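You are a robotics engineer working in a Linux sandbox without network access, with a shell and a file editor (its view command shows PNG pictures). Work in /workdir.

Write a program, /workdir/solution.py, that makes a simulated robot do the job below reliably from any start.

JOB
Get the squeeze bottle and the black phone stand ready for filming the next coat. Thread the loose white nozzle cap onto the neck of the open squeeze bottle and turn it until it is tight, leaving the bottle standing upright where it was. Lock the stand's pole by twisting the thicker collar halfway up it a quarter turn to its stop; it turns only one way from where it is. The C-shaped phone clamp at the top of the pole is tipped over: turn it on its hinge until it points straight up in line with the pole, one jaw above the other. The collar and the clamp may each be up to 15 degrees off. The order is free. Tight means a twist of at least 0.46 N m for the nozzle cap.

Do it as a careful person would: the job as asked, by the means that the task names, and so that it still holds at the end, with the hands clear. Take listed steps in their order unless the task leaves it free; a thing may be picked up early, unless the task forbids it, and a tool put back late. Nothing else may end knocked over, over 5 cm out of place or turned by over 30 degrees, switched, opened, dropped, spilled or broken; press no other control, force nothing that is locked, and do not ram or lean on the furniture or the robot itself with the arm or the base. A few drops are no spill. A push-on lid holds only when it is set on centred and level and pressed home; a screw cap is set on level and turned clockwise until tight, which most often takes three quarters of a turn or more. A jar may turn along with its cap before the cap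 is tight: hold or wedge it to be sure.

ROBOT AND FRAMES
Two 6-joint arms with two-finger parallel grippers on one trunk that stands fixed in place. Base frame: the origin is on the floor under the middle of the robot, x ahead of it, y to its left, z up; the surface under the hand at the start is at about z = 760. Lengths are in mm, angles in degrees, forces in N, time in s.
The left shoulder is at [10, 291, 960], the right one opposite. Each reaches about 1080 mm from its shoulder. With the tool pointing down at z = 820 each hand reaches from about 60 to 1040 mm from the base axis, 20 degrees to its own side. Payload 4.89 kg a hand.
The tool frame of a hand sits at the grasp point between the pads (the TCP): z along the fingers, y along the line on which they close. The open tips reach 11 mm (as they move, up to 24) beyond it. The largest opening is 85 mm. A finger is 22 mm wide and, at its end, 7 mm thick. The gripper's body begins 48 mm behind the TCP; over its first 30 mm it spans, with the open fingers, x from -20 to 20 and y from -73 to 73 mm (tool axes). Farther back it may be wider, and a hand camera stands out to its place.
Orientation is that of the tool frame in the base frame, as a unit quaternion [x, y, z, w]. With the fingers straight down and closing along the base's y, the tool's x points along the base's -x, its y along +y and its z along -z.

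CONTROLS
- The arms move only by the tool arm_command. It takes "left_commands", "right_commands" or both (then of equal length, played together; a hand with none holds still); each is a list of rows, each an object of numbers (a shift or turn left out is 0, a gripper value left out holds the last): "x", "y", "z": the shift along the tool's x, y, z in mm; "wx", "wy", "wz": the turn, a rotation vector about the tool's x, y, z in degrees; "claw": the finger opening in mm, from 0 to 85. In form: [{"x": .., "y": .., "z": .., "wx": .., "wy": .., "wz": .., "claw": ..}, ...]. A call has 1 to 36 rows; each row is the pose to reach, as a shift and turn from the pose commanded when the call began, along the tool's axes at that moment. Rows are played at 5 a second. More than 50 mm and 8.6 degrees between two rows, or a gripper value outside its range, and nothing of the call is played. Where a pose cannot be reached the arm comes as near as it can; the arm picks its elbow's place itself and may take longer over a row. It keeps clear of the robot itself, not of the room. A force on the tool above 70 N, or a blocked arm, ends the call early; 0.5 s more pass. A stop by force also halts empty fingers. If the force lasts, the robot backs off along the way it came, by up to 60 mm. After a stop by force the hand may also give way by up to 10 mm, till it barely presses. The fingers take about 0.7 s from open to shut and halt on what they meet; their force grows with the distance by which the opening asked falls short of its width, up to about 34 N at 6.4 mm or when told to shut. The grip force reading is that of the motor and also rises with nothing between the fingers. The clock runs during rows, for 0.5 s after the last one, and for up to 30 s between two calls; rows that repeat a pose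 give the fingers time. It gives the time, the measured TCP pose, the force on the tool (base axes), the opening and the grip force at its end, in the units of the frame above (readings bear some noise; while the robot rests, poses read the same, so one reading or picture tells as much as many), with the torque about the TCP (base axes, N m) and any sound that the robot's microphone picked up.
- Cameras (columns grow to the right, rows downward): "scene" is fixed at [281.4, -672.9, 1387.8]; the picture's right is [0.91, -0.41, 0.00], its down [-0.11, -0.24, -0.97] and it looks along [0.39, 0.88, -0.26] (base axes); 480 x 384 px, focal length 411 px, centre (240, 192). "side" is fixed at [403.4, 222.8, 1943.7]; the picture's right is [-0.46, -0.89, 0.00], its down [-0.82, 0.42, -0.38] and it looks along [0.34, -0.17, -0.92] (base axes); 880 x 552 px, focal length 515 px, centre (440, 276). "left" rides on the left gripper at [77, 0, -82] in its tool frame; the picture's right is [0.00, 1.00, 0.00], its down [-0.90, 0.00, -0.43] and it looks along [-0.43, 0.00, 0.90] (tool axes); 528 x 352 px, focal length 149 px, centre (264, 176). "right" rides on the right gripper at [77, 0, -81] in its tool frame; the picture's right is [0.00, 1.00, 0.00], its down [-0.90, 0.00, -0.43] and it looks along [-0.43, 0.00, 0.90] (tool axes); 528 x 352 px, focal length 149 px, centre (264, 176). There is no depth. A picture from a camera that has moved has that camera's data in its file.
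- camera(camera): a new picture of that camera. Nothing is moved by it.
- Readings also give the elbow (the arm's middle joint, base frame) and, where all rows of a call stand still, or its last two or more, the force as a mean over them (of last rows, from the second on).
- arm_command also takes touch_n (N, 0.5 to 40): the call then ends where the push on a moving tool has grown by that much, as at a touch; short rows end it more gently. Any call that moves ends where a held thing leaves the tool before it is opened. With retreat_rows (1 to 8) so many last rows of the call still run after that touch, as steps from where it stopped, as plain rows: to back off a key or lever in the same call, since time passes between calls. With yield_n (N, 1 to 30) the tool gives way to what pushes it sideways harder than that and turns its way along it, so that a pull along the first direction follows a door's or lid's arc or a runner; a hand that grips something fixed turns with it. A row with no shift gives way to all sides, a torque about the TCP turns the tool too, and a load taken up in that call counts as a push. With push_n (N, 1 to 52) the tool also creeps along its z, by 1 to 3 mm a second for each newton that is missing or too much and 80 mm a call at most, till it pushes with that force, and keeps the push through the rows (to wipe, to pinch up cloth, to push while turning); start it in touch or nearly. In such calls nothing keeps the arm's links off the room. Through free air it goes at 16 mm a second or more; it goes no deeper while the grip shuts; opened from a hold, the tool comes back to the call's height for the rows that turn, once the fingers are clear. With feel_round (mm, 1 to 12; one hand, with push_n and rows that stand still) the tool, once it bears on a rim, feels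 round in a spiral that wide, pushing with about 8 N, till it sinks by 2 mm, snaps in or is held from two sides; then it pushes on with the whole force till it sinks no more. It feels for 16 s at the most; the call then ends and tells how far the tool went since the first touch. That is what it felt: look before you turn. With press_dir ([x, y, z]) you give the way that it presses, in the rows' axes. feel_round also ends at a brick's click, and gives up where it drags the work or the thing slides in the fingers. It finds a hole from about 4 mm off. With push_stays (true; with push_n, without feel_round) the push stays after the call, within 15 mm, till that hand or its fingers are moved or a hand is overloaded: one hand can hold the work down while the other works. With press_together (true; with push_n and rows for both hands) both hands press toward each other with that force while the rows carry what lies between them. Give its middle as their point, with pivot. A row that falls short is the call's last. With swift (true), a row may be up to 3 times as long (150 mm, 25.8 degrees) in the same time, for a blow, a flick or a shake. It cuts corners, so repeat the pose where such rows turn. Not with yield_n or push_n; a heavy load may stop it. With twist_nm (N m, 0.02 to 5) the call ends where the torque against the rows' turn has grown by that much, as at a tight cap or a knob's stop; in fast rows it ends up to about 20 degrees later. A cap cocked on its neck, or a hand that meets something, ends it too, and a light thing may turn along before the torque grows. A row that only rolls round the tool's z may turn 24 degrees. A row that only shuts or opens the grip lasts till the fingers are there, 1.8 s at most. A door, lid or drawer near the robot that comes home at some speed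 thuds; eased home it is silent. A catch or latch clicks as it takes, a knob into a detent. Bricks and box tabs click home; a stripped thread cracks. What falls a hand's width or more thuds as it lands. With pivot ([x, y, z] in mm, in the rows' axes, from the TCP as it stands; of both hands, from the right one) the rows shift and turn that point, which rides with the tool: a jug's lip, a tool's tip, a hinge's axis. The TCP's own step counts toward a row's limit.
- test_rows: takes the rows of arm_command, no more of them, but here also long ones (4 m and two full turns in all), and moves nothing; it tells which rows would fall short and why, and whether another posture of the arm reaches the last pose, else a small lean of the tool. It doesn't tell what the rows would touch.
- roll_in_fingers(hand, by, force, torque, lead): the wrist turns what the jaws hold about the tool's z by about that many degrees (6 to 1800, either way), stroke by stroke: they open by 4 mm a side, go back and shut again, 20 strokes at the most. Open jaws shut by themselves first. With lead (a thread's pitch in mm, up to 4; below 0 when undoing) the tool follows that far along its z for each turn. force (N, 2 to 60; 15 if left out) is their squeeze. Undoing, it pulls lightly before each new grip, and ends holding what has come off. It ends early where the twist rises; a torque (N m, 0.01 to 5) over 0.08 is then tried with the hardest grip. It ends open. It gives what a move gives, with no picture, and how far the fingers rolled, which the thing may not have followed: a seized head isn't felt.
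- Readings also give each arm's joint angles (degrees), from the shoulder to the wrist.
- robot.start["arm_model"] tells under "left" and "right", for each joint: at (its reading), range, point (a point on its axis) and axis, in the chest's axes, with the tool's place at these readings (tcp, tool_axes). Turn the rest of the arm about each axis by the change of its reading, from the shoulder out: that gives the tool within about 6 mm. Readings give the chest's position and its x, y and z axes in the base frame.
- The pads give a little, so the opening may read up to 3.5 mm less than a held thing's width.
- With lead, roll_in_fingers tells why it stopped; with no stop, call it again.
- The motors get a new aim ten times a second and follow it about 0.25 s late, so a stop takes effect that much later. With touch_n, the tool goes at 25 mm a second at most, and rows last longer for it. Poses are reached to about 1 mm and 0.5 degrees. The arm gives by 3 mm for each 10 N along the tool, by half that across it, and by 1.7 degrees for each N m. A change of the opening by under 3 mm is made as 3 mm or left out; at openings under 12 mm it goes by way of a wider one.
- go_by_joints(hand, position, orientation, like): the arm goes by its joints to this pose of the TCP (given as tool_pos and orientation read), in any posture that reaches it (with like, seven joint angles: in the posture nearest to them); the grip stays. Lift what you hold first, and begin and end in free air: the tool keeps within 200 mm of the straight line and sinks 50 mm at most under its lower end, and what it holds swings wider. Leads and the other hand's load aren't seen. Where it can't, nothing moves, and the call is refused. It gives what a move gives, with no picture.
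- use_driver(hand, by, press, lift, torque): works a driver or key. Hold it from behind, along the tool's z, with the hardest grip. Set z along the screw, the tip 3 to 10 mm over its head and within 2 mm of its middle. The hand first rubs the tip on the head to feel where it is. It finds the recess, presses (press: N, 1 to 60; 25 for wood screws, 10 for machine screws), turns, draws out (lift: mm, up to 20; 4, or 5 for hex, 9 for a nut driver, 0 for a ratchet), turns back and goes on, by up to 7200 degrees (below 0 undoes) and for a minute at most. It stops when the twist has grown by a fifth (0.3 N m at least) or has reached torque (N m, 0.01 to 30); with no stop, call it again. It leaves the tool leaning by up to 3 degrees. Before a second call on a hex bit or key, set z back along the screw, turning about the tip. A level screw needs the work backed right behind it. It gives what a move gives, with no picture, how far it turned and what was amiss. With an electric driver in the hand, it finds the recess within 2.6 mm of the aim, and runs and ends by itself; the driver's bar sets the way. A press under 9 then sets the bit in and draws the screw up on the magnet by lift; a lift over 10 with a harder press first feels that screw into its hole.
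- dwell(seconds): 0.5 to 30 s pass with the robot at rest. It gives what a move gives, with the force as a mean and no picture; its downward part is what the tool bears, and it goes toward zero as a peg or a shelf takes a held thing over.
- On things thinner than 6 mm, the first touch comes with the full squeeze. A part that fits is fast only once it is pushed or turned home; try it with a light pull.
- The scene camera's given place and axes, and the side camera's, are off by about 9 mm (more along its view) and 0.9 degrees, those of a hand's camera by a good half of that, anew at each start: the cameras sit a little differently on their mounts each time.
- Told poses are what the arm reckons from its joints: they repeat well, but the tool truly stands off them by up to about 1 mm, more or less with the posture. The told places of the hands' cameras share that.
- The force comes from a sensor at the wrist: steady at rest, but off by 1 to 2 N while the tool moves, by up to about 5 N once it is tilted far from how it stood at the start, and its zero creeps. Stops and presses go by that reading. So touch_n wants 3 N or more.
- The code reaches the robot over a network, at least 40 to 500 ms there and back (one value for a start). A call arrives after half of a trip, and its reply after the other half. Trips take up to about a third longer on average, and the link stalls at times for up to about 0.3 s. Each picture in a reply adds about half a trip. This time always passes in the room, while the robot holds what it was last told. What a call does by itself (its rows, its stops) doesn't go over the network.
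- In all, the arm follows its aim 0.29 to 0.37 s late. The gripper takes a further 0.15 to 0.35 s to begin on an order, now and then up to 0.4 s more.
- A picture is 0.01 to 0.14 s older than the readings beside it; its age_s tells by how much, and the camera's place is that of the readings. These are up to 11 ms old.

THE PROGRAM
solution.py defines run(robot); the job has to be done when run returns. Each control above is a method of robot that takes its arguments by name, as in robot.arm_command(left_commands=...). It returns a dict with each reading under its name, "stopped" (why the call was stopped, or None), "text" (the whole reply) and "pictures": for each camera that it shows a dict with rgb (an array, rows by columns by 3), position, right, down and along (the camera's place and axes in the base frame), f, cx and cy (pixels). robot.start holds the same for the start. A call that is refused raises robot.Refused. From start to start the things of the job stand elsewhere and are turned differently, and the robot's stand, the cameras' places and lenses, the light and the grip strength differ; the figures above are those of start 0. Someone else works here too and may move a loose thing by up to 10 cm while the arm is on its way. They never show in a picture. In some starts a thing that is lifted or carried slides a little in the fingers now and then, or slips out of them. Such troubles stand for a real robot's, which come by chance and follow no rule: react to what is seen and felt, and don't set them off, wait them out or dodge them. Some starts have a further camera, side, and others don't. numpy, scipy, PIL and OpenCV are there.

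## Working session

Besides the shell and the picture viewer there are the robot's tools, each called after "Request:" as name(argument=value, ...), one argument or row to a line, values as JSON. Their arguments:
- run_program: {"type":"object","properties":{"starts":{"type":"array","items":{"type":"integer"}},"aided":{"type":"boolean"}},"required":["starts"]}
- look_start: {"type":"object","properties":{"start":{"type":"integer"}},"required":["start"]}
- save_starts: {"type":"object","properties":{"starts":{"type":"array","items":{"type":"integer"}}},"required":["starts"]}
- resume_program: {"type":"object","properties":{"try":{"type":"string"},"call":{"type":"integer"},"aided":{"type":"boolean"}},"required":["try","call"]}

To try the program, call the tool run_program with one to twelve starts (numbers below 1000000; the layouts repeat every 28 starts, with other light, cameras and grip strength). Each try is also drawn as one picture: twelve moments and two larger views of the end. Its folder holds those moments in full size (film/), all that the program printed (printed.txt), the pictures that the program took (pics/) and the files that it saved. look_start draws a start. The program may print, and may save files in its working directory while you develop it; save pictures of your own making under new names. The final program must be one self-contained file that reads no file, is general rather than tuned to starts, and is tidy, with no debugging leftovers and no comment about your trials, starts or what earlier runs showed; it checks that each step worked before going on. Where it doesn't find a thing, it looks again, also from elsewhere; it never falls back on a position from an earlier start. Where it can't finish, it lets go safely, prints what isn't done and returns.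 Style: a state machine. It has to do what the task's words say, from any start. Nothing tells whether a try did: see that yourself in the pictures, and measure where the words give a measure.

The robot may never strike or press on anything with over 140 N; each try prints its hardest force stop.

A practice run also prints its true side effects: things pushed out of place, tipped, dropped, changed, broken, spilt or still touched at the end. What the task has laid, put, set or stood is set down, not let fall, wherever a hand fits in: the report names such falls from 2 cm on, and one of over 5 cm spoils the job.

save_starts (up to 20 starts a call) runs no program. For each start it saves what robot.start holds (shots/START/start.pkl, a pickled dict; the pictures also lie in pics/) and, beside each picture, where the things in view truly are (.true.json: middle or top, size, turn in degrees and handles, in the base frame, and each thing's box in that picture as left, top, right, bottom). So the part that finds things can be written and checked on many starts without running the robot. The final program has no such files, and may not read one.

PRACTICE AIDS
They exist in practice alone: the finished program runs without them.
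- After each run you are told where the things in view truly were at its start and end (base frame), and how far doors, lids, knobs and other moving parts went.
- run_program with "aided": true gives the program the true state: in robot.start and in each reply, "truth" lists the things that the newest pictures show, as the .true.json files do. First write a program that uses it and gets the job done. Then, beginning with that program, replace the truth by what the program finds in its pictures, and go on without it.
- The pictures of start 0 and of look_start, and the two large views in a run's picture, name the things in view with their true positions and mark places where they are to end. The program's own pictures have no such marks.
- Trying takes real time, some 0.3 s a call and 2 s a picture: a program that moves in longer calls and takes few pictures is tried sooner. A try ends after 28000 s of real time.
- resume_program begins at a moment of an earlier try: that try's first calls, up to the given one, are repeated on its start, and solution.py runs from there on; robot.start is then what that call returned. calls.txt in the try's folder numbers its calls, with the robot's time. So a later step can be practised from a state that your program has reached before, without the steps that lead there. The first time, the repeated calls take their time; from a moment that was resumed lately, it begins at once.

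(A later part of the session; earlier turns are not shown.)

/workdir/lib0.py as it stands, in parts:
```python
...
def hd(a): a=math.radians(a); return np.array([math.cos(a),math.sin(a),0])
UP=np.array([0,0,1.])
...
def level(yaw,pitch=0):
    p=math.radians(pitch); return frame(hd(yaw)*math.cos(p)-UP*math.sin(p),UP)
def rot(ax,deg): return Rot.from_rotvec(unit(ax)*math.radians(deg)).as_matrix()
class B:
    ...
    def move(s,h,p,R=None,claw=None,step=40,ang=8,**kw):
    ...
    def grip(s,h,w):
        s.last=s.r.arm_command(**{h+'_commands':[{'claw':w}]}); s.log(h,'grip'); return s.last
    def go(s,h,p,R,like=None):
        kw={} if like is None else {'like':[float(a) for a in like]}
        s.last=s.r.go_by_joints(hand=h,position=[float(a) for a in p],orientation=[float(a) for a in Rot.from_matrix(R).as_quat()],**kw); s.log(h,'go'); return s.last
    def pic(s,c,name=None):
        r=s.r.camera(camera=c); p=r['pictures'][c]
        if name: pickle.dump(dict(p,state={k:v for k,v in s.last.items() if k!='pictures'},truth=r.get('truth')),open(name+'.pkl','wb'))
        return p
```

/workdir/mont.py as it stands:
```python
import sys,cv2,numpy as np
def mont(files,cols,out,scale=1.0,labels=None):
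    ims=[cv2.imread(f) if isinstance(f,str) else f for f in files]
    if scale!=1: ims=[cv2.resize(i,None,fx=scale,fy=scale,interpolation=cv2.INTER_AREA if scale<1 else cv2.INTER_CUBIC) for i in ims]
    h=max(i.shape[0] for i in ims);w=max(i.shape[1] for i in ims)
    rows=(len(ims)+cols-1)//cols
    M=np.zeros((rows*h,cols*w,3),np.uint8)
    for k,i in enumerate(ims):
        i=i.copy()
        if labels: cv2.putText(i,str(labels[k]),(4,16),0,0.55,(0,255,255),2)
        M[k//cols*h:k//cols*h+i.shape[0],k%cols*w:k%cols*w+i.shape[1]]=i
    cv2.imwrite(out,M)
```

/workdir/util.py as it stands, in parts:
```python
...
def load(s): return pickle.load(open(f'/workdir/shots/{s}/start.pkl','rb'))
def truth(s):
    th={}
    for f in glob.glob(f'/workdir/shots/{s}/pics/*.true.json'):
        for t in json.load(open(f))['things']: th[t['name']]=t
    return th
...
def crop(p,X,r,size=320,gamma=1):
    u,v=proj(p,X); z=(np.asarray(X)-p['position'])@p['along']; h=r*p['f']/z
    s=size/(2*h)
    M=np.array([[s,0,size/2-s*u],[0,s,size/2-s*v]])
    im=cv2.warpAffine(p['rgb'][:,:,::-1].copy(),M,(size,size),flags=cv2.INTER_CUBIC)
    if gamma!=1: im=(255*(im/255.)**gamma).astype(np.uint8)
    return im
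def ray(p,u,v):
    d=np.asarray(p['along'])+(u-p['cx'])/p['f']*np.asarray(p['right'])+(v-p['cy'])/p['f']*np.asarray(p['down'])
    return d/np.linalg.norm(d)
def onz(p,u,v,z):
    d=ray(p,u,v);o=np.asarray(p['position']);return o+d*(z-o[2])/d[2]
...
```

View /workdir/v/a.png

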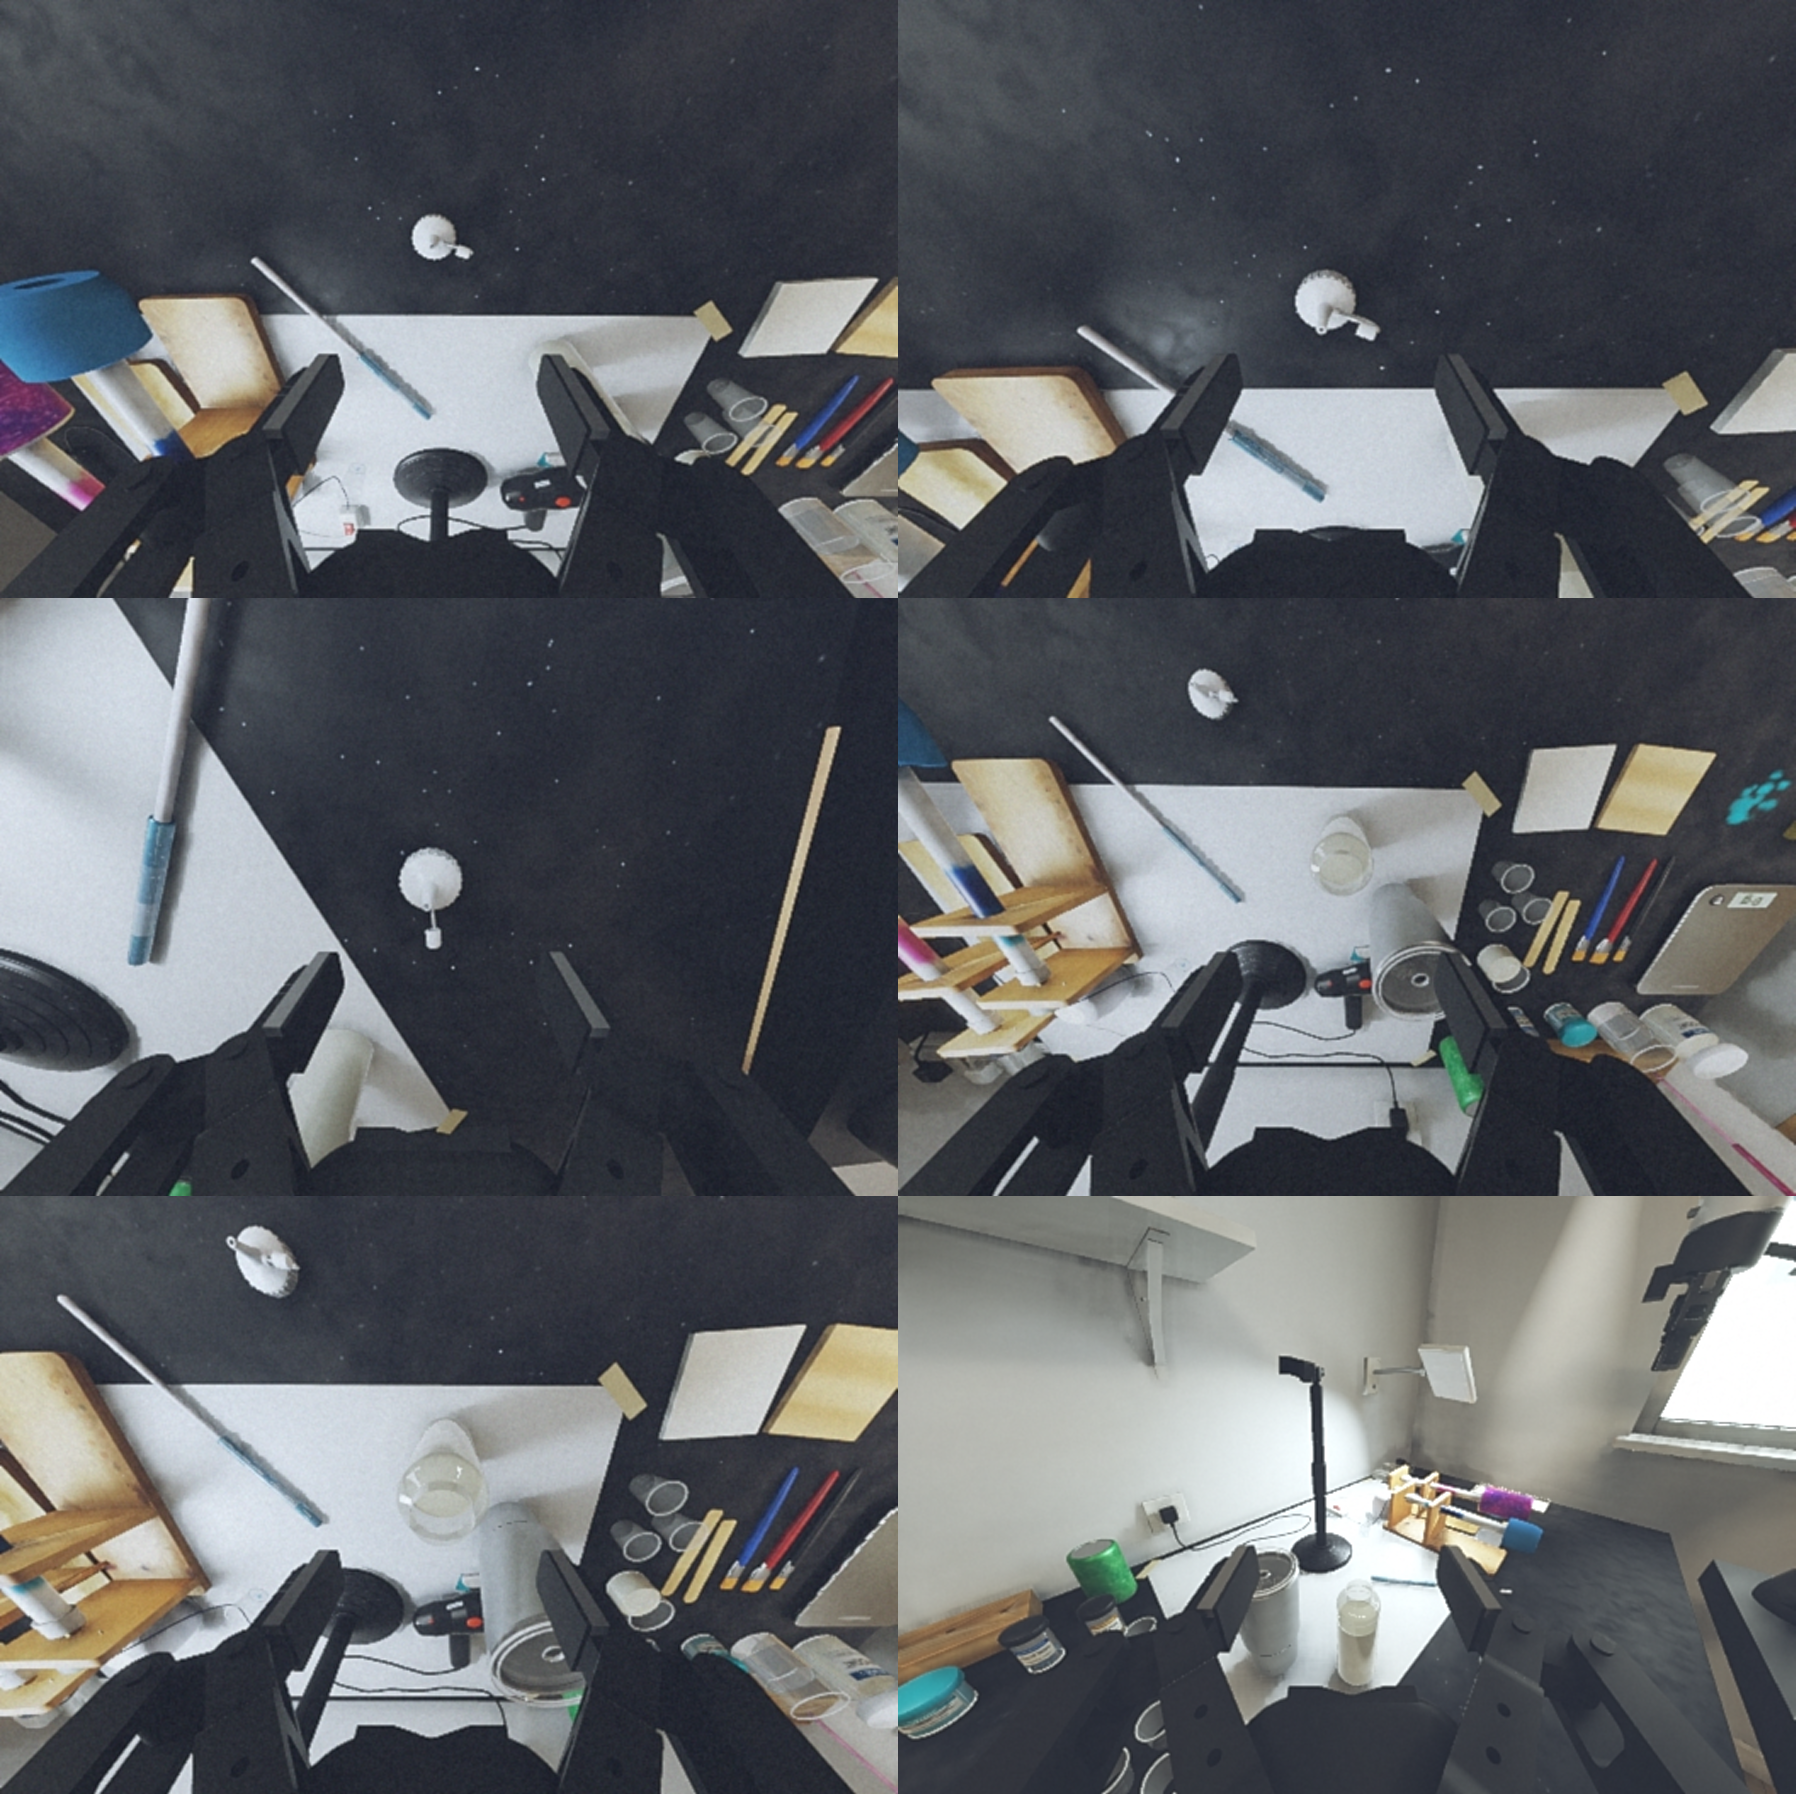

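View /workdir/runs/003_start0/film.png

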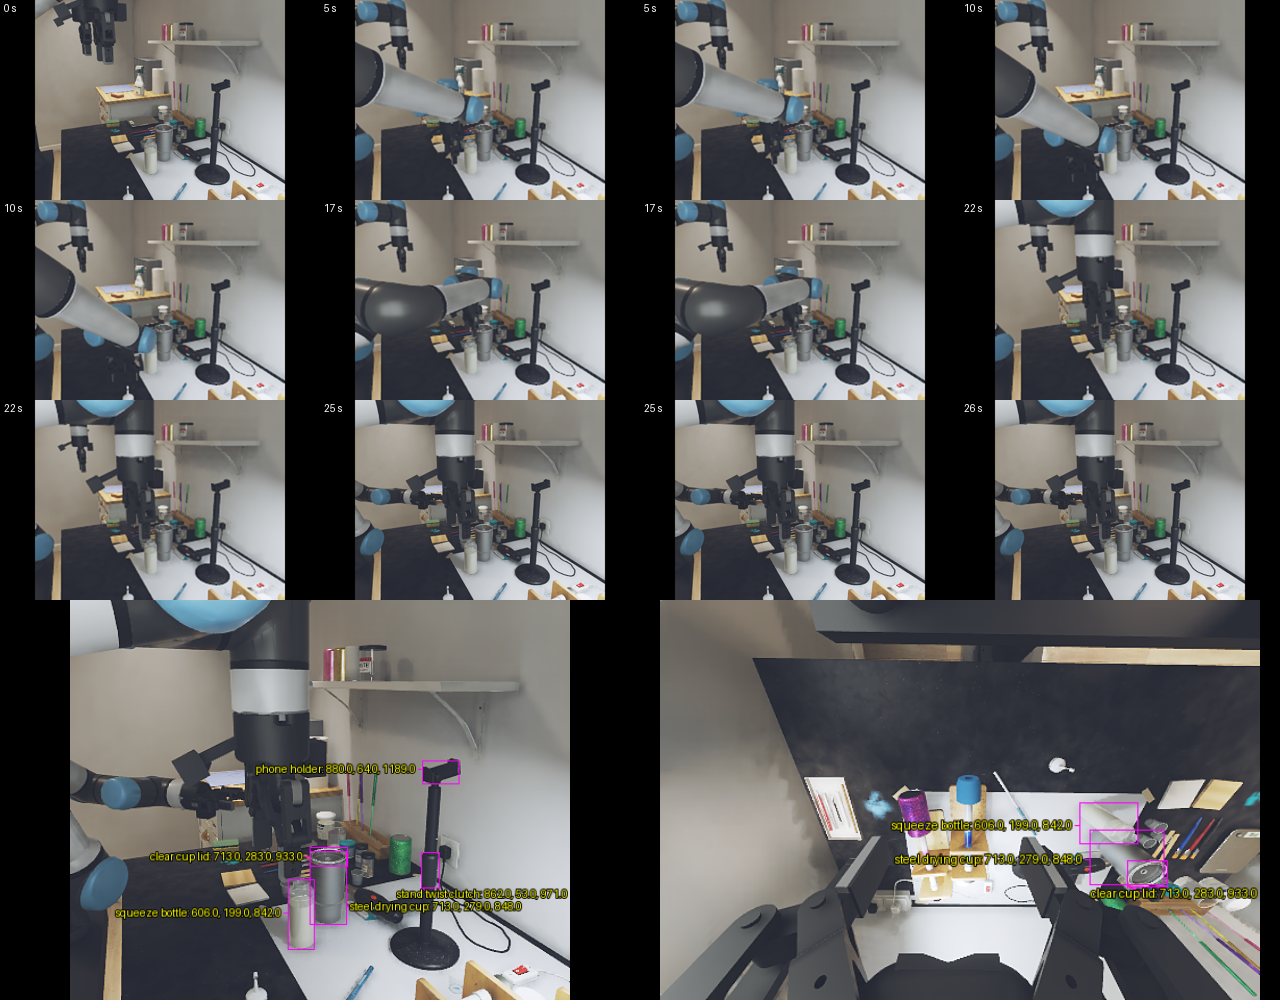

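```bash
cd /workdir; cat > kin.py <<'E'
from util import *
from lib0 import *
from scipy.optimize import least_squares
AM=load(0)['arm_model']
def fk(h,q):
    m=AM[h];R=np.eye(3);t=np.array([0,0,960.]);pts=[];axs=[]
    for i in range(7):
        a=np.array(m['axis'][i]);p=np.array(m['point'][i])
        pts.append(R@p+t);axs.append(R@a)
        if i==2: continue
        Ri=rot(a,q[i]-m['at'][i]); t=R@(p-Ri@p)+t; R=R@Ri
    return R@np.array(m['tcp'])+t,R@np.array(m['tool_axes']).T,np.array(pts),np.array(axs)
def ik(h,p,R,q0):
    idx=[0,1,3,4,5,6];rg=np.array(AM[h]['range'])[idx]
    def full(x): q=np.zeros(7);q[idx]=x;return q
    def f(x):
        P,Q,_,_=fk(h,full(x)); return np.r_[P-p,200*Rot.from_matrix(Q@R.T).as_rotvec()]
    r=least_squares(f,np.clip(np.array(q0,float)[idx],rg[:,0]+.1,rg[:,1]-.1),bounds=(rg[:,0],rg[:,1]),max_nfev=60)
    return full(r.x),np.linalg.norm(r.fun)
def tri(obs):
    A=np.zeros((3,3));b=np.zeros(3)
    for p,u,v in obs:
        d=ray(p,u,v);M=np.eye(3)-np.outer(d,d);A+=M;b+=M@np.array(p['position'])
    return np.linalg.solve(A,b)
np.set_printoptions(precision=1,suppress=True,linewidth=200)
E
python3 -c "
from kin import *
P=lambda s,c:load(s)['pictures'][c]
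l1=pickle.load(open('runs/003_start0/l1.pkl','rb'))
print('shelf front-right corner',tri([(P(0,'side'),337,112),(P(9,'side'),(1635-1320)/.75,(887-828)/.75),(P(6,'side'),(1879-1320)/.75,(578-414)/.75)]))
print('bracket bottom',tri([(P(0,'scene'),392,143),(l1,(1160-898)/1.7,(1376-1196)/1.7)]))
print('foam',tri([(P(0,'side'),603,347),(P(3,'scene'),1782-1440,278),(P(9,'scene'),787-480,1050-768)]))
print('upright top',tri([(P(9,'scene'),722-480,1028-768),(P(3,'scene'),1722-1440,258)]),tri([(P(9,'scene'),716-480,1009-768),(P(3,'scene'),1730-1440,219)]))
print('lamp',tri([(P(9,'scene'),712-480,927-768),(P(3,'scene'),1730-1440,122)]))
print('wall foot',onz(P(0,'side'),400,186,761), onz(P(6,'side'),(1885-1320)/.75,(700-414)/.75,761))
print(fk('left',[-45.1, -23.4, 0.0, 149.2, 114.4, 0.1, 78.6])[:3])
for b in [(593,96),(585,304),(752,64),(658,72),(611,275)]:
  for yaw in (0,15,30):
    q,e=ik('right',np.array([*b,850.]),level(yaw),[40,20,0,110,220,-110,-90]); print(b,yaw,q,round(e,1),fk('right',q)[2][4:6].ravel())
for b in [(862,53),(912,53),(862,-47),(862,103)]:
  for yaw in (-10,15,40,65):
    q,e=ik('right',np.array([*b,975.]),level(yaw),[20,40,0,60,190,-90,-90]); print(b,yaw,q,round(e,1),fk('right',q)[2][4:6].ravel())
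"
```

```text
shelf front-right corner [ 931.   123.1 1338.5]
bracket bottom [1183.1  244.4 1193.4]
foam [ 510.1 -215.1  860.8]
upright top [ 710.9 -209.9  879.6] [ 828.4 -442.5  864.9]
lamp [ 872.2 -499.1 1169. ]
wall foot [1117.   -23.2  761. ] [1168.    38.5  761. ]
(array([ 500.8,  329.7, 1100.7]), array([[ 0. , -0.7,  0.7],
       [-0. , -0.7, -0.7],
       [ 1. , -0. , -0. ]]), array([[  60. ,  420. ,  960. ],
       [ 157.7,  322.6,  960. ],
       [ 157.7,  322.6,  960. ],
       [ -54.1,  295.5, 1350.1],
       [ 170.3,  520.8, 1120.8],
       [ 260.2,  431.1, 1120.8],
       [ 400.3,  429.9, 1100.8]]))
(593, 96) 0 [  47.5   48.2    0.    90.2   48.4 -137.5   -0. ] 0.0 [444.5  10.4 950.  350.9  96.1 950. ]
(593, 96) 15 [  42.3   43.9    0.    99.8   53.8 -117.3   -0. ] 0.0 [444.6 -60.4 950.  359.2  33.4 950. ]
(593, 96) 30 [ 35.5  41.3   0.  105.9  57.2 -95.5  -0. ] 0.0 [ 457.  -128.3  950.   383.3  -24.9  950. ]
(585, 304) 0 [  58.7   71.2    0.    40.8   22.  -148.7   -0. ] 0.0 [451.4 238.2 950.  342.9 304.1 950. ]
(585, 304) 15 [  55.6   62.5    0.    59.3   31.8 -130.6   -0. ] 0.0 [455.8 169.7 950.  351.2 241.4 950. ]
(585, 304) 30 [  51.    57.2    0.    70.5   37.8 -111.    -0. ] 0.0 [474.  103.3 950.  375.3 183.1 950. ]
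(752, 64) 0 [  35.4   55.     0.    75.3   40.3 -125.4   -0. ] 0.0 [583.5 -39.3 950.  509.9  64.1 950. ]
(752, 64) 15 [  30.2   51.1    0.    83.9   45.  -105.2   -0. ] 0.0 [ 582.  -108.3  950.   518.2    1.4  950. ]
(752, 64) 30 [ 24.2  49.3   0.   87.9  47.1 -84.2  -0. ] 0.0 [ 594.2 -172.7  950.   542.3  -56.9  950. ]
(658, 72) 0 [  41.4   49.6    0.    87.1   46.7 -131.4   -0. ] 0.0 [499.8 -23.1 950.  415.9  72.1 950. ]
(658, 72) 15 [  35.9   45.6    0.    96.    51.6 -110.9   -0. ] 0.0 [498.6 -93.3 950.  424.2   9.4 950. ]
(658, 72) 30 [ 29.3  43.4   0.  101.   54.4 -89.3  -0. ] 0.0 [ 510.3 -159.7  950.   448.3  -48.9  950. ]
(611, 275) 0 [  55.9   68.2    0.    47.2   25.4 -145.9   -0. ] 0.0 [474.  203.9 950.  368.9 275.1 950. ]
(611, 275) 15 [  52.5   60.5    0.    63.5   34.  -127.5   -0. ] 0.0 [477.8 135.1 950.  377.2 212.4 950. ]
(611, 275) 30 [  47.7   55.8    0.    73.6   39.4 -107.7   -0. ] 0.0 [495.2  68.6 950.  401.3 154.1 950. ]
(862, 53) -10 [  32.3   60.8    0.    42.9   13.7 -132.3   -0. ] 0.0 [ 691.5  -12.1 1075.   623.6   95.1 1075. ]
(862, 53) 15 [ 24.8  50.5   0.   62.8  23.3 -99.8  -0. ] 0.0 [ 681.4 -124.7 1075.   628.2   -9.6 1075. ]
(862, 53) 40 [  16.    66.9    0.    64.7  223.6   65.9 -175. ] 16.0 [ 715.6 -224.2  867.2  680.6 -102.2  867.2]
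(862, 53) 65 [   9.5   74.3    0.    48.1  216.5   34.4 -175. ] 9.9 [ 788.8 -290.8  865.4  767.8 -165.6  865.4]
(912, 53) -10 [  30.4   69.9    0.    24.6    4.5 -130.4   -0. ] 0.0 [ 737.8  -14.3 1075.   673.6   95.1 1075. ]
(912, 53) 15 [ 23.2  56.9   0.   50.6  17.4 -98.2  -0. ] 0.0 [ 728.1 -126.2 1075.   678.2   -9.6 1075. ]
(912, 53) 40 [  15.    72.6    0.    51.5  216.3   64.8 -175. ] 15.8 [ 763.5 -224.8  866.9  730.8 -102.2  866.9]
(912, 53) 65 [   8.9   83.7    0.    27.4  205.3   33.8 -175. ] 9.7 [ 837.5 -291.   865.5  817.8 -165.7  865.5]
(862, -47) -10 [  25.3   50.4    0.    63.    23.4 -125.3   -0. ] 0.0 [ 677.9 -119.6 1075.   623.6   -4.9 1075. ]
(862, -47) 15 [ 16.7  43.5   0.   76.1  29.6 -91.7  -0. ] 0.0 [ 664.7 -231.1 1075.   628.2 -109.6 1075. ]
(862, -47) 40 [   7.5   63.     0.    74.2  229.9   57.4 -175. ] 14.7 [ 698.6 -328.5  865.5  682.  -202.7  865.5]
(862, -47) 65 [   1.6   70.2    0.    56.9  221.7   26.5 -175. ] 7.8 [ 771.8 -393.4  866.8  768.3 -266.6  866.9]
(862, 103) -10 [  35.4   69.     0.    26.6    5.5 -135.4   -0. ] 0.0 [ 697.2   41.7 1075.   623.6  145.1 1075. ]
(862, 103) 15 [  28.5   55.1    0.    54.    19.1 -103.5   -0. ] 0.0 [ 688.7  -71.1 1075.   628.2   40.4 1075. ]
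(862, 103) 40 [  20.    69.6    0.    58.1  219.5   69.9 -175. ] 16.4 [ 723.3 -171.3  868.2  679.9  -52.1  868.2]
(862, 103) 65 [  13.3   77.3    0.    41.3  212.6   38.1 -175. ] 10.8 [ 796.6 -238.7  864.9  767.4 -115.2  865. ]
```

```bash
cd /workdir; cat > ex2.py <<'E'
def tr(r,n): return [t for t in r['truth'] if t['name']==n][0]
def show(b):
    r=b.r.camera(camera='scene')
    print('   ',[(t['name'],t['pivot'],t['axis'],t['now']) for t in r['truth'] if 'pivot' in t])
def run(robot):
    b=B(robot)
    C=np.array(tr(robot.start,'stand twist clutch')['pivot']); H=np.array(tr(robot.start,'phone holder')['pivot'])
    b.move('left',[400,420,1300])
    b.go('right',[600,-100,1100],level(20),like=[20,20,0,90,20,-90,0]); b.pic('right','r1')
    b.go('left',[650,300,1150],level(-35),like=[0,20,0,90,20,-70,0]); b.pic('left','l1')
    b.move('right',C-hd(55)*100+UP*10,level(55)); b.pic('right','r2')
    b.move('right',C+UP*5,level(55),step=15); b.pic('right','r3')
    b.grip('right',0); b.pic('right','r4'); show(b)
    for a in (58,55,52,47,40,25,10):
        b.move('right',C+UP*5,level(a),ang=2); show(b)
    b.grip('right',85)
    b.move('right',C+UP*5,level(60))
    b.grip('right',0)
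    for a in (40,20,17,14,11,8):
        b.move('right',C+UP*5,level(a),ang=2); show(b)
    b.grip('right',85); show(b)
E
cat lib0.py ex2.py > solution.py
```

```text
(no output)
```

Request:
run_program(
  starts=[0],
  aided=true,
)

```text
start 0: the program ran to its end; ended at 55 s after 43 calls; force stops 0; side effects: none; picture: runs/004_start0/film.png
truly, at the start (base frame, mm): squeeze bottle middle [606.0, 199.0, 842.0], turned -114.0 degrees; stand twist clutch middle [862.0, 53.0, 971.0], turned to 90.0 degrees (shut 0.0, open 90.0); phone holder middle [880.0, 64.0, 1189.0], turned to 80.0 degrees (shut 0.0, open 80.0)
truly, at the end (base frame, mm): squeeze bottle middle [606.0, 199.0, 842.0], turned -114.0 degrees; stand twist clutch middle [860.0, 52.0, 971.0], turned to 7.1 degrees (shut 0.0, open 90.0); phone holder middle [881.0, 59.0, 1189.0], turned to 80.0 degrees (shut 0.0, open 80.0); stand pole middle [859.0, 52.0, 1013.0], slid to -0.0 (shut 0.0, open 130.0); phone stand middle [862.0, 52.0, 848.0], turned -104.0 degrees; phone holder jaw middle [916.0, 55.0, 1195.0], slid to -0.0 (shut 0.0, open 28.0); clear cup lid middle [713.0, 283.0, 933.0], turned -90.0 degrees; used medicine cup middle [840.0, -88.0, 781.0], turned -90.0 degrees; heat gun button middle [832.0, 238.0, 814.0], slid to -0.0 (shut 0.0, open 2.0); crumpled paper scrap middle [726.0, 251.0, 889.0], turned -29.0 degrees; crumpled paper scrap middle [685.0, 290.0, 891.0], turned -54.0 degrees; crumpled paper scrap middle [742.0, 267.0, 888.0], turned -20.0 degrees; crumpled paper scrap middle [701.0, 305.0, 892.0], turned 116.0 degrees; heat gun middle [895.0, 269.0, 789.0], turned -78.0 degrees; blue motor lead middle [863.0, -145.0, 797.0]; crumpled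 paper scrap middle [701.0, 249.0, 888.0], turned -118.0 degrees
truly, parts that move: stand twist clutch turns from 0 (shut) to 90 (open) degrees: 90 at the start, 7.1 to 90 on the way, 7.1 at the end; phone holder turns from 0 (shut) to 80 (open) degrees: 80 at the start, 80 to 80 on the way, 80 at the end; left turner arm turns from 0 (shut) to 360 (open) degrees: 0 at the start, 0 to 0 on the way, 0 at the end; stand pole slides from 0 (shut) to 130 (open) mm: 0.1 at the start, 0 to 0.1 on the way, -0 at the end; right turner arm turns from 0 (shut) to 360 (open) degrees: -0 at the start, -0 to -0 on the way, -0 at the end; phone holder jaw slides from 0 (shut) to 28 (open) mm: -0 at the start, -0 to -0 on the way, -0 at the end; bottle tip cap turns from 0 (shut) to 100 (open) degrees: 72 at the start, 72 to 72 on the way, 72 at the end; heat gun button slides from 0 (shut) to 2 (open) mm: -0 at the start, -0 to -0 on the way, -0 at the end
.0, 972.0], [0.0, 0.01, 1.0], 59.7), ('phone holder', [861.0, 54.0, 1186.0], [0.24, 0.97, 0.0], 80.0)]
grip right t 35.1 [861.4, 52.6, 976.3] F [1.1, 1.1, 1.4] T [0.02, 0.26, -0.14] w 85.2 0.0 q [26.5, 51.5, 0.0, 60.4, 21.6, -106.3, 0.0] None
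 right t 37.4 [862.5, 53.2, 978.9] F [-1.2, 0.5, 1.1] T [-0.08, 0.14, -0.22] w 85.2 0.0 q [10.6, 54.7, 0.0, 54.5, 19.8, -40.7, 0.5] None
grip right t 39.2 [860.9, 53.8, 978.8] F [-5.6, 1.2, 2.4] T [-0.16, 0.04, -0.17] w 33.5 33.5 q [10.6, 54.6, 0.0, 54.8, 20.2, -40.5, 0.5] None
 right t 42.2 [862.0, 53.0, 978.9] F [-6.5, 0.4, 8.0] T [0.02, -0.07, -0.04] w 33.5 34.1 q [16.1, 49.3, 0.0, 64.8, 24.7, -66.0, 0.1] None
    [('stand twist clutch', [860.0, 52.0, 972.0], [-0.01, 0.0, 1.0], 38.9), ('phone holder', [859.0, 53.0, 1186.0], [0.24, 0.97, 0.0], 80.0)]
 right t 45.6 [862.0, 52.5, 978.7] F [-5.6, -0.7, 10.4] T [0.15, -0.25, -0.03] w 33.5 34.1 q [23.0, 49.4, 0.0, 64.4, 24.0, -93.0, -0.3] None
    [('stand twist clutch', [860.0, 52.0, 972.0], [-0.01, 0.0, 1.0], 19.0), ('phone holder', [858.0, 53.0, 1186.0], [0.24, 0.97, 0.0], 80.0)]
 right t 47.2 [862.0, 52.4, 978.5] F [-6.6, -1.8, 16.9] T [-0.19, -0.06, -0.1] w 33.5 33.8 q [24.2, 50.0, 0.0, 63.3, 23.5, -97.6, -0.3] None
    [('stand twist clutch', [860.0, 52.0, 972.0], [-0.01, 0.0, 1.0], 15.6), ('phone holder', [857.0, 53.0, 1185.0], [0.24, 0.97, 0.0], 80.0)]
 right t 48.8 [862.0, 52.4, 978.5] F [-7.2, -3.0, 21.0] T [-0.27, -0.15, -0.09] w 33.5 33.7 q [25.1, 50.6, 0.0, 62.3, 22.9, -101.0, -0.2] None
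    [('stand twist clutch', [860.0, 52.0, 971.0], [-0.01, 0.0, 1.0], 13.1), ('phone holder', [857.0, 53.0, 1185.0], [0.24, 0.97, 0.0], 80.0)]
 right t 50.3 [862.1, 52.4, 978.5] F [-7.3, -5.5, 25.1] T [-0.3, -0.13, -0.12] w 33.5 33.8 q [26.2, 51.4, 0.0, 60.6, 22.1, -105.4, -0.2] None
    [('stand twist clutch', [860.0, 52.0, 971.0], [-0.01, 0.0, 1.0], 9.9), ('phone holder', [857.0, 53.0, 1185.0], [0.25, 0.97, 0.0], 80.0)]
 right t 51.9 [862.2, 52.4, 978.4] F [-6.9, -7.4, 30.0] T [-0.52, -0.07, -0.11] w 33.5 33.8 q [27.1, 52.3, 0.0, 59.0, 21.2, -109.0, 0.0] None
    [('stand twist clutch', [860.0, 52.0, 971.0], [-0.01, 0.0, 1.0], 7.2), ('phone holder', [857.0, 53.0, 1185.0], [0.25, 0.97, 0.0], 80.0)]
grip right t 54.9 [862.1, 52.4, 978.1] F [1.5, 1.2, 1.0] T [0.03, 0.19, -0.14] w 85.2 0.0 q [27.1, 52.1, 0.0, 59.2, 21.3, -109.1, 0.0] None
    [('stand twist clutch', [860.0, 52.0, 971.0], [-0.01, 0.0, 1.0], 7.1), ('phone holder', [857.0, 53.0, 1185.0], [0.25, 0.97, 0.0], 80.0)]
```

```bash
cd /workdir; cat $(ls -d runs/* | tail -1)/printed.txt
```

```text
 left t 2.1 [399.6, 419.8, 1299.9] F [0.4, -0.8, -0.5] T [0.08, 0.02, -0.02] w 85.2 0.1 q [-23.4, -18.7, 0.0, 81.4, 62.6, 89.8, -23.5] None
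go right t 6.6 [600.4, -99.6, 1100.1] F [1.1, 1.6, 1.6] T [-0.02, 0.28, -0.18] w 85.2 0.1 q [17.2, 3.1, 0.0, 115.0, 28.3, -87.1, 0.2] None
go left t 10.3 [650.1, 300.0, 1149.6] F [-0.4, 4.3, -1.0] T [-0.14, -0.24, -0.39] w 85.2 0.0 q [-22.7, 0.1, 0.0, 110.1, 20.3, -32.3, 0.3] None
 right t 12.9 [804.1, -30.3, 980.5] F [-0.7, 0.6, 1.7] T [-0.16, 0.18, -0.17] w 85.2 0.1 q [5.4, 41.5, 0.0, 78.7, 30.0, -40.5, -0.1] None
 right t 15.5 [861.9, 52.7, 975.6] F [-1.1, 0.6, 1.7] T [-0.17, 0.19, -0.21] w 85.2 0.1 q [11.8, 52.9, 0.0, 58.1, 20.9, -46.9, -0.1] None
grip right t 17.9 [861.6, 52.7, 975.6] F [-1.4, 1.4, 2.3] T [-0.19, 0.22, -0.17] w 34.7 33.7 q [11.8, 52.9, 0.0, 58.2, 20.9, -47.0, -0.2] None
    [('stand twist clutch', [862.0, 53.0, 971.0], [-0.01, 0.0, 1.0], 90.0), ('phone holder', [859.0, 53.0, 1185.0], [0.0, 1.0, 0.0], 80.0)]
 right t 19.8 [862.1, 52.4, 975.6] F [-2.8, -1.3, 1.6] T [-0.01, -0.02, -0.38] w 34.4 34.3 q [11.1, 54.0, 0.0, 56.0, 19.7, -43.5, -0.4] None
    [('stand twist clutch', [862.0, 52.0, 971.0], [-0.01, 0.0, 1.0], 90.0), ('phone holder', [860.0, 52.0, 1185.0], [-0.05, 1.0, 0.0], 80.0)]
 right t 21.3 [862.2, 52.5, 975.6] F [-1.3, -2.0, 1.4] T [-0.26, 0.01, -0.12] w 34.4 33.2 q [11.5, 53.2, 0.0, 57.5, 20.9, -45.8, -0.1] None
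    [('stand twist clutch', [862.0, 52.0, 971.0], [-0.01, 0.0, 1.0], 88.3), ('phone holder', [860.0, 52.0, 1185.0], [-0.04, 1.0, 0.0], 80.0)]
 right t 22.9 [862.6, 53.9, 975.4] F [0.1, -0.4, 0.9] T [-0.27, -0.19, -0.15] w 34.4 33.7 q [12.6, 52.1, 0.0, 59.8, 22.1, -50.6, 0.0] None
    [('stand twist clutch', [862.0, 54.0, 971.0], [-0.01, 0.0, 1.0], 85.9), ('phone holder', [860.0, 53.0, 1185.0], [-0.02, 1.0, 0.0], 80.0)]
 right t 24.7 [862.1, 53.6, 975.4] F [0.3, 1.5, -2.5] T [-0.17, -0.12, -0.02] w 34.4 34.6 q [13.9, 50.7, 0.0, 62.4, 23.2, -56.9, -0.1] None
    [('stand twist clutch', [862.0, 53.0, 971.0], [-0.01, 0.0, 1.0], 81.7), ('phone holder', [859.0, 53.0, 1185.0], [-0.01, 1.0, 0.0], 80.0)]
 right t 26.6 [862.2, 52.7, 975.6] F [0.5, 1.1, -4.6] T [-0.21, -0.02, -0.14] w 34.4 34.0 q [16.1, 49.4, 0.0, 64.9, 24.3, -66.3, 0.1] None
    [('stand twist clutch', [862.0, 53.0, 972.0], [-0.01, 0.0, 1.0], 74.6), ('phone holder', [860.0, 53.0, 1186.0], [-0.01, 1.0, 0.0], 80.0)]
 right t 29.4 [861.3, 53.4, 975.8] F [0.4, 0.7, -6.1] T [-0.06, 0.1, -0.07] w 34.4 33.9 q [21.4, 48.9, 0.0, 65.5, 24.3, -86.4, 0.2] None
    [('stand twist clutch', [861.0, 54.0, 972.0], [-0.01, 0.0, 1.0], 63.7), ('phone holder', [860.0, 53.0, 1186.0], [0.06, 1.0, 0.0], 80.0)]
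 right t 32.1 [862.1, 52.3, 976.2] F [-0.1, 0.9, -5.8] T [0.02, 0.24, -0.16] w 34.4 34.1 q [26.5, 51.6, 0.0, 60.3, 21.4, -106.4, 0.1] None
    [('stand twist clutch', [861.0, 53.0, 972.0], [0.0, 0.01, 1.0], 59.7), ('phone holder', [861.0, 54.0, 1186.0], [0.24, 0.97, 0.0], 80.0)]
grip right t 35.1 [861.4, 52.6, 976.3] F [1.1, 1.1, 1.4] T [0.02, 0.26, -0.14] w 85.2 0.0 q [26.5, 51.5, 0.0, 60.4, 21.6, -106.3, 0.0] None
 right t 37.4 [862.5, 53.2, 978.9] F [-1.2, 0.5, 1.1] T [-0.08, 0.14, -0.22] w 85.2 0.0 q [10.6, 54.7, 0.0, 54.5, 19.8, -40.7, 0.5] None
grip right t 39.2 [860.9, 53.8, 978.8] F [-5.6, 1.2, 2.4] T [-0.16, 0.04, -0.17] w 33.5 33.5 q [10.6, 54.6, 0.0, 54.8, 20.2, -40.5, 0.5] None
 right t 42.2 [862.0, 53.0, 978.9] F [-6.5, 0.4, 8.0] T [0.02, -0.07, -0.04] w 33.5 34.1 q [16.1, 49.3, 0.0, 64.8, 24.7, -66.0, 0.1] None
    [('stand twist clutch', [860.0, 52.0, 972.0], [-0.01, 0.0, 1.0], 38.9), ('phone holder', [859.0, 53.0, 1186.0], [0.24, 0.97, 0.0], 80.0)]
 right t 45.6 [862.0, 52.5, 978.7] F [-5.6, -0.7, 10.4] T [0.15, -0.25, -0.03] w 33.5 34.1 q [23.0, 49.4, 0.0, 64.4, 24.0, -93.0, -0.3] None
    [('stand twist clutch', [860.0, 52.0, 972.0], [-0.01, 0.0, 1.0], 19.0), ('phone holder', [858.0, 53.0, 1186.0], [0.24, 0.97, 0.0], 80.0)]
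 right t 47.2 [862.0, 52.4, 978.5] F [-6.6, -1.8, 16.9] T [-0.19, -0.06, -0.1] w 33.5 33.8 q [24.2, 50.0, 0.0, 63.3, 23.5, -97.6, -0.3] None
    [('stand twist clutch', [860.0, 52.0, 972.0], [-0.01, 0.0, 1.0], 15.6), ('phone holder', [857.0, 53.0, 1185.0], [0.24, 0.97, 0.0], 80.0)]
 right t 48.8 [862.0, 52.4, 978.5] F [-7.2, -3.0, 21.0] T [-0.27, -0.15, -0.09] w 33.5 33.7 q [25.1, 50.6, 0.0, 62.3, 22.9, -101.0, -0.2] None
    [('stand twist clutch', [860.0, 52.0, 971.0], [-0.01, 0.0, 1.0], 13.1), ('phone holder', [857.0, 53.0, 1185.0], [0.24, 0.97, 0.0], 80.0)]
 right t 50.3 [862.1, 52.4, 978.5] F [-7.3, -5.5, 25.1] T [-0.3, -0.13, -0.12] w 33.5 33.8 q [26.2, 51.4, 0.0, 60.6, 22.1, -105.4, -0.2] None
    [('stand twist clutch', [860.0, 52.0, 971.0], [-0.01, 0.0, 1.0], 9.9), ('phone holder', [857.0, 53.0, 1185.0], [0.25, 0.97, 0.0], 80.0)]
 right t 51.9 [862.2, 52.4, 978.4] F [-6.9, -7.4, 30.0] T [-0.52, -0.07, -0.11] w 33.5 33.8 q [27.1, 52.3, 0.0, 59.0, 21.2, -109.0, 0.0] None
    [('stand twist clutch', [860.0, 52.0, 971.0], [-0.01, 0.0, 1.0], 7.2), ('phone holder', [857.0, 53.0, 1185.0], [0.25, 0.97, 0.0], 80.0)]
grip right t 54.9 [862.1, 52.4, 978.1] F [1.5, 1.2, 1.0] T [0.03, 0.19, -0.14] w 85.2 0.0 q [27.1, 52.1, 0.0, 59.2, 21.3, -109.1, 0.0] None
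    [('stand twist clutch', [860.0, 52.0, 971.0], [-0.01, 0.0, 1.0], 7.1), ('phone holder', [857.0, 53.0, 1185.0], [0.25, 0.97, 0.0], 80.0)]
```

```bash
cd /workdir; cat >> util.py <<'E'
import os
def lastrun(k=-1): return sorted(glob.glob('/workdir/runs/*'),key=lambda s:int(os.path.basename(s).split('_')[0]))[k]
def pk(n,run=None): return pickle.load(open(f'{run or lastrun()}/{n}.pkl','rb'))
def bgr(p,g=1): return (255*(p['rgb'][:,:,::-1]/255.)**g).astype(np.uint8).copy()
E
python3 -c "
from util import *
ims=[bgr(pk(n),.7) for n in ['r1','l1','r2','r3']]
mont(ims,2,'v/a.png',1.6)
"
```

```text
(no output)
```

View /workdir/v/a.png

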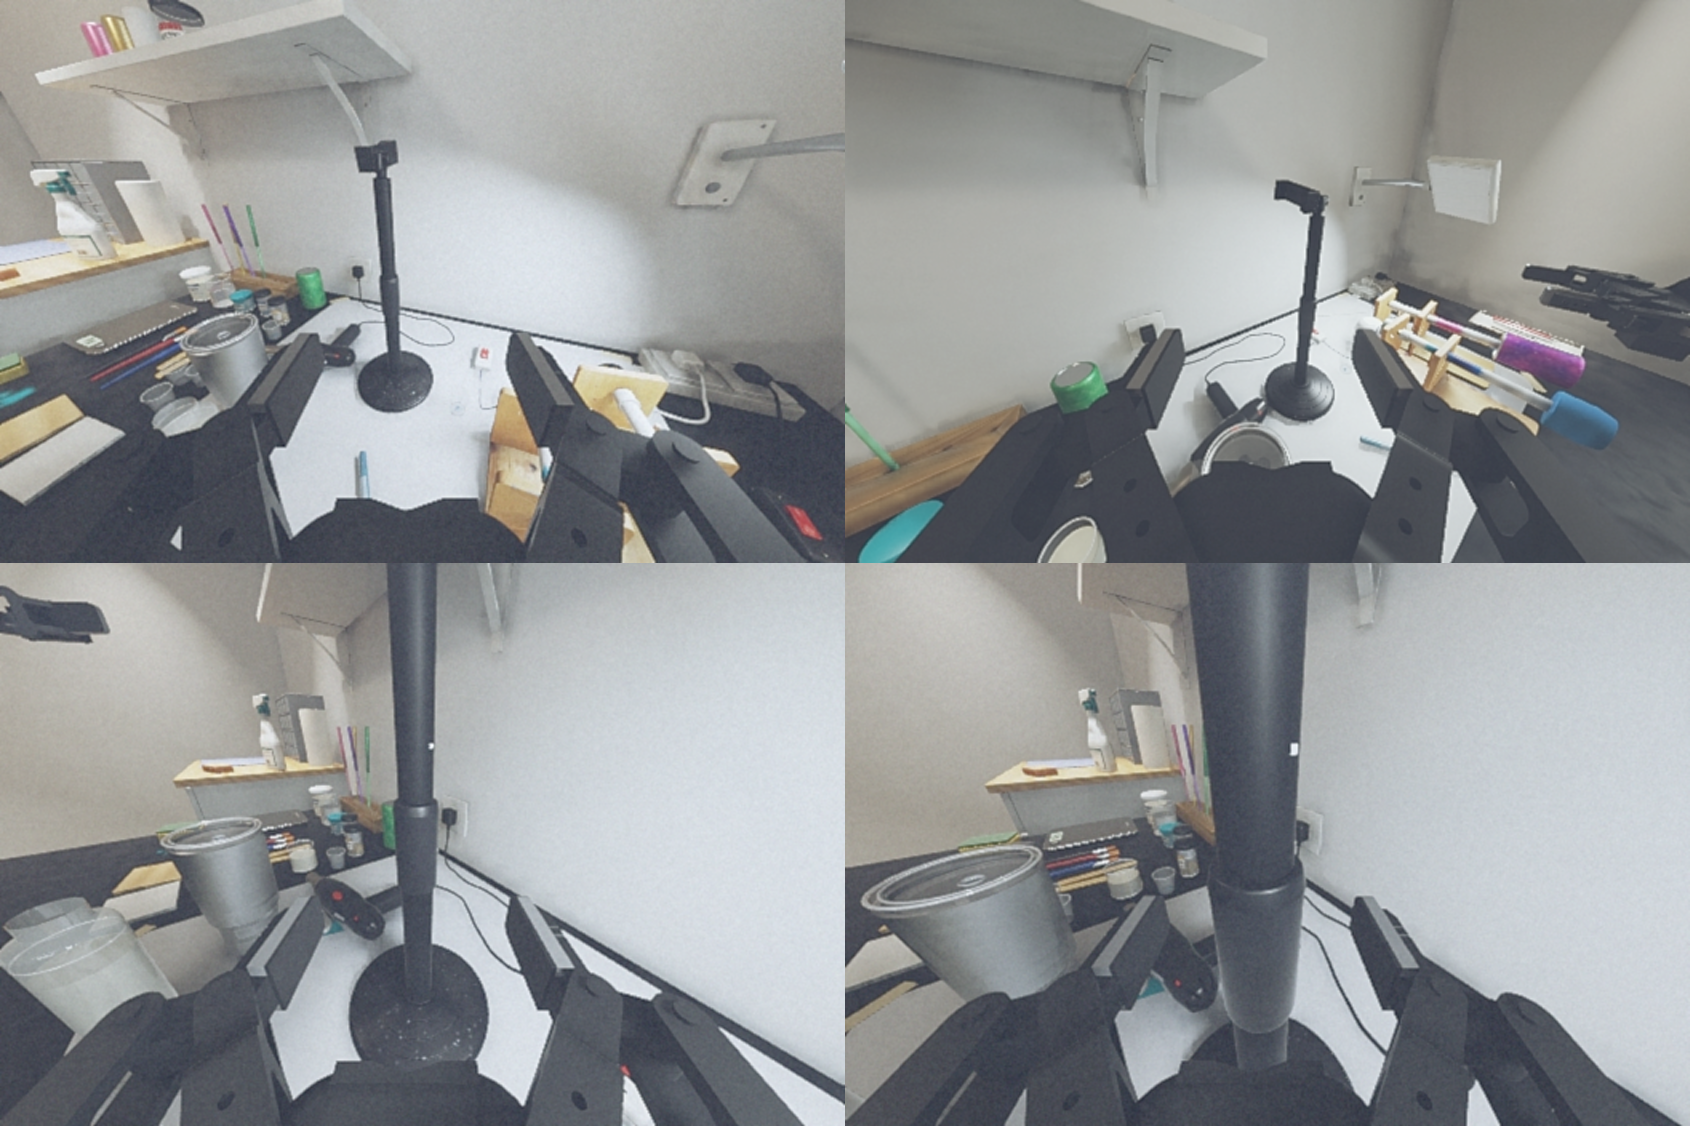

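```bash
cd /workdir; python3 -c "
from util import *
R='runs/003_start0'
ims=[crop(pk(n,R),[443,62,785],50,400) for n in ['cap2','cap3','bot2']]
for s in (3,5,7,9,10):
    o=np.array(truth(s)['stand twist clutch']['centre'])-[862,53,971]
    ims.append(crop(load(s)['pictures']['scene'],o+[443,60,785],60,400))
mont(ims,4,'v/a.png',1)
"
```

```text
(no output)
```

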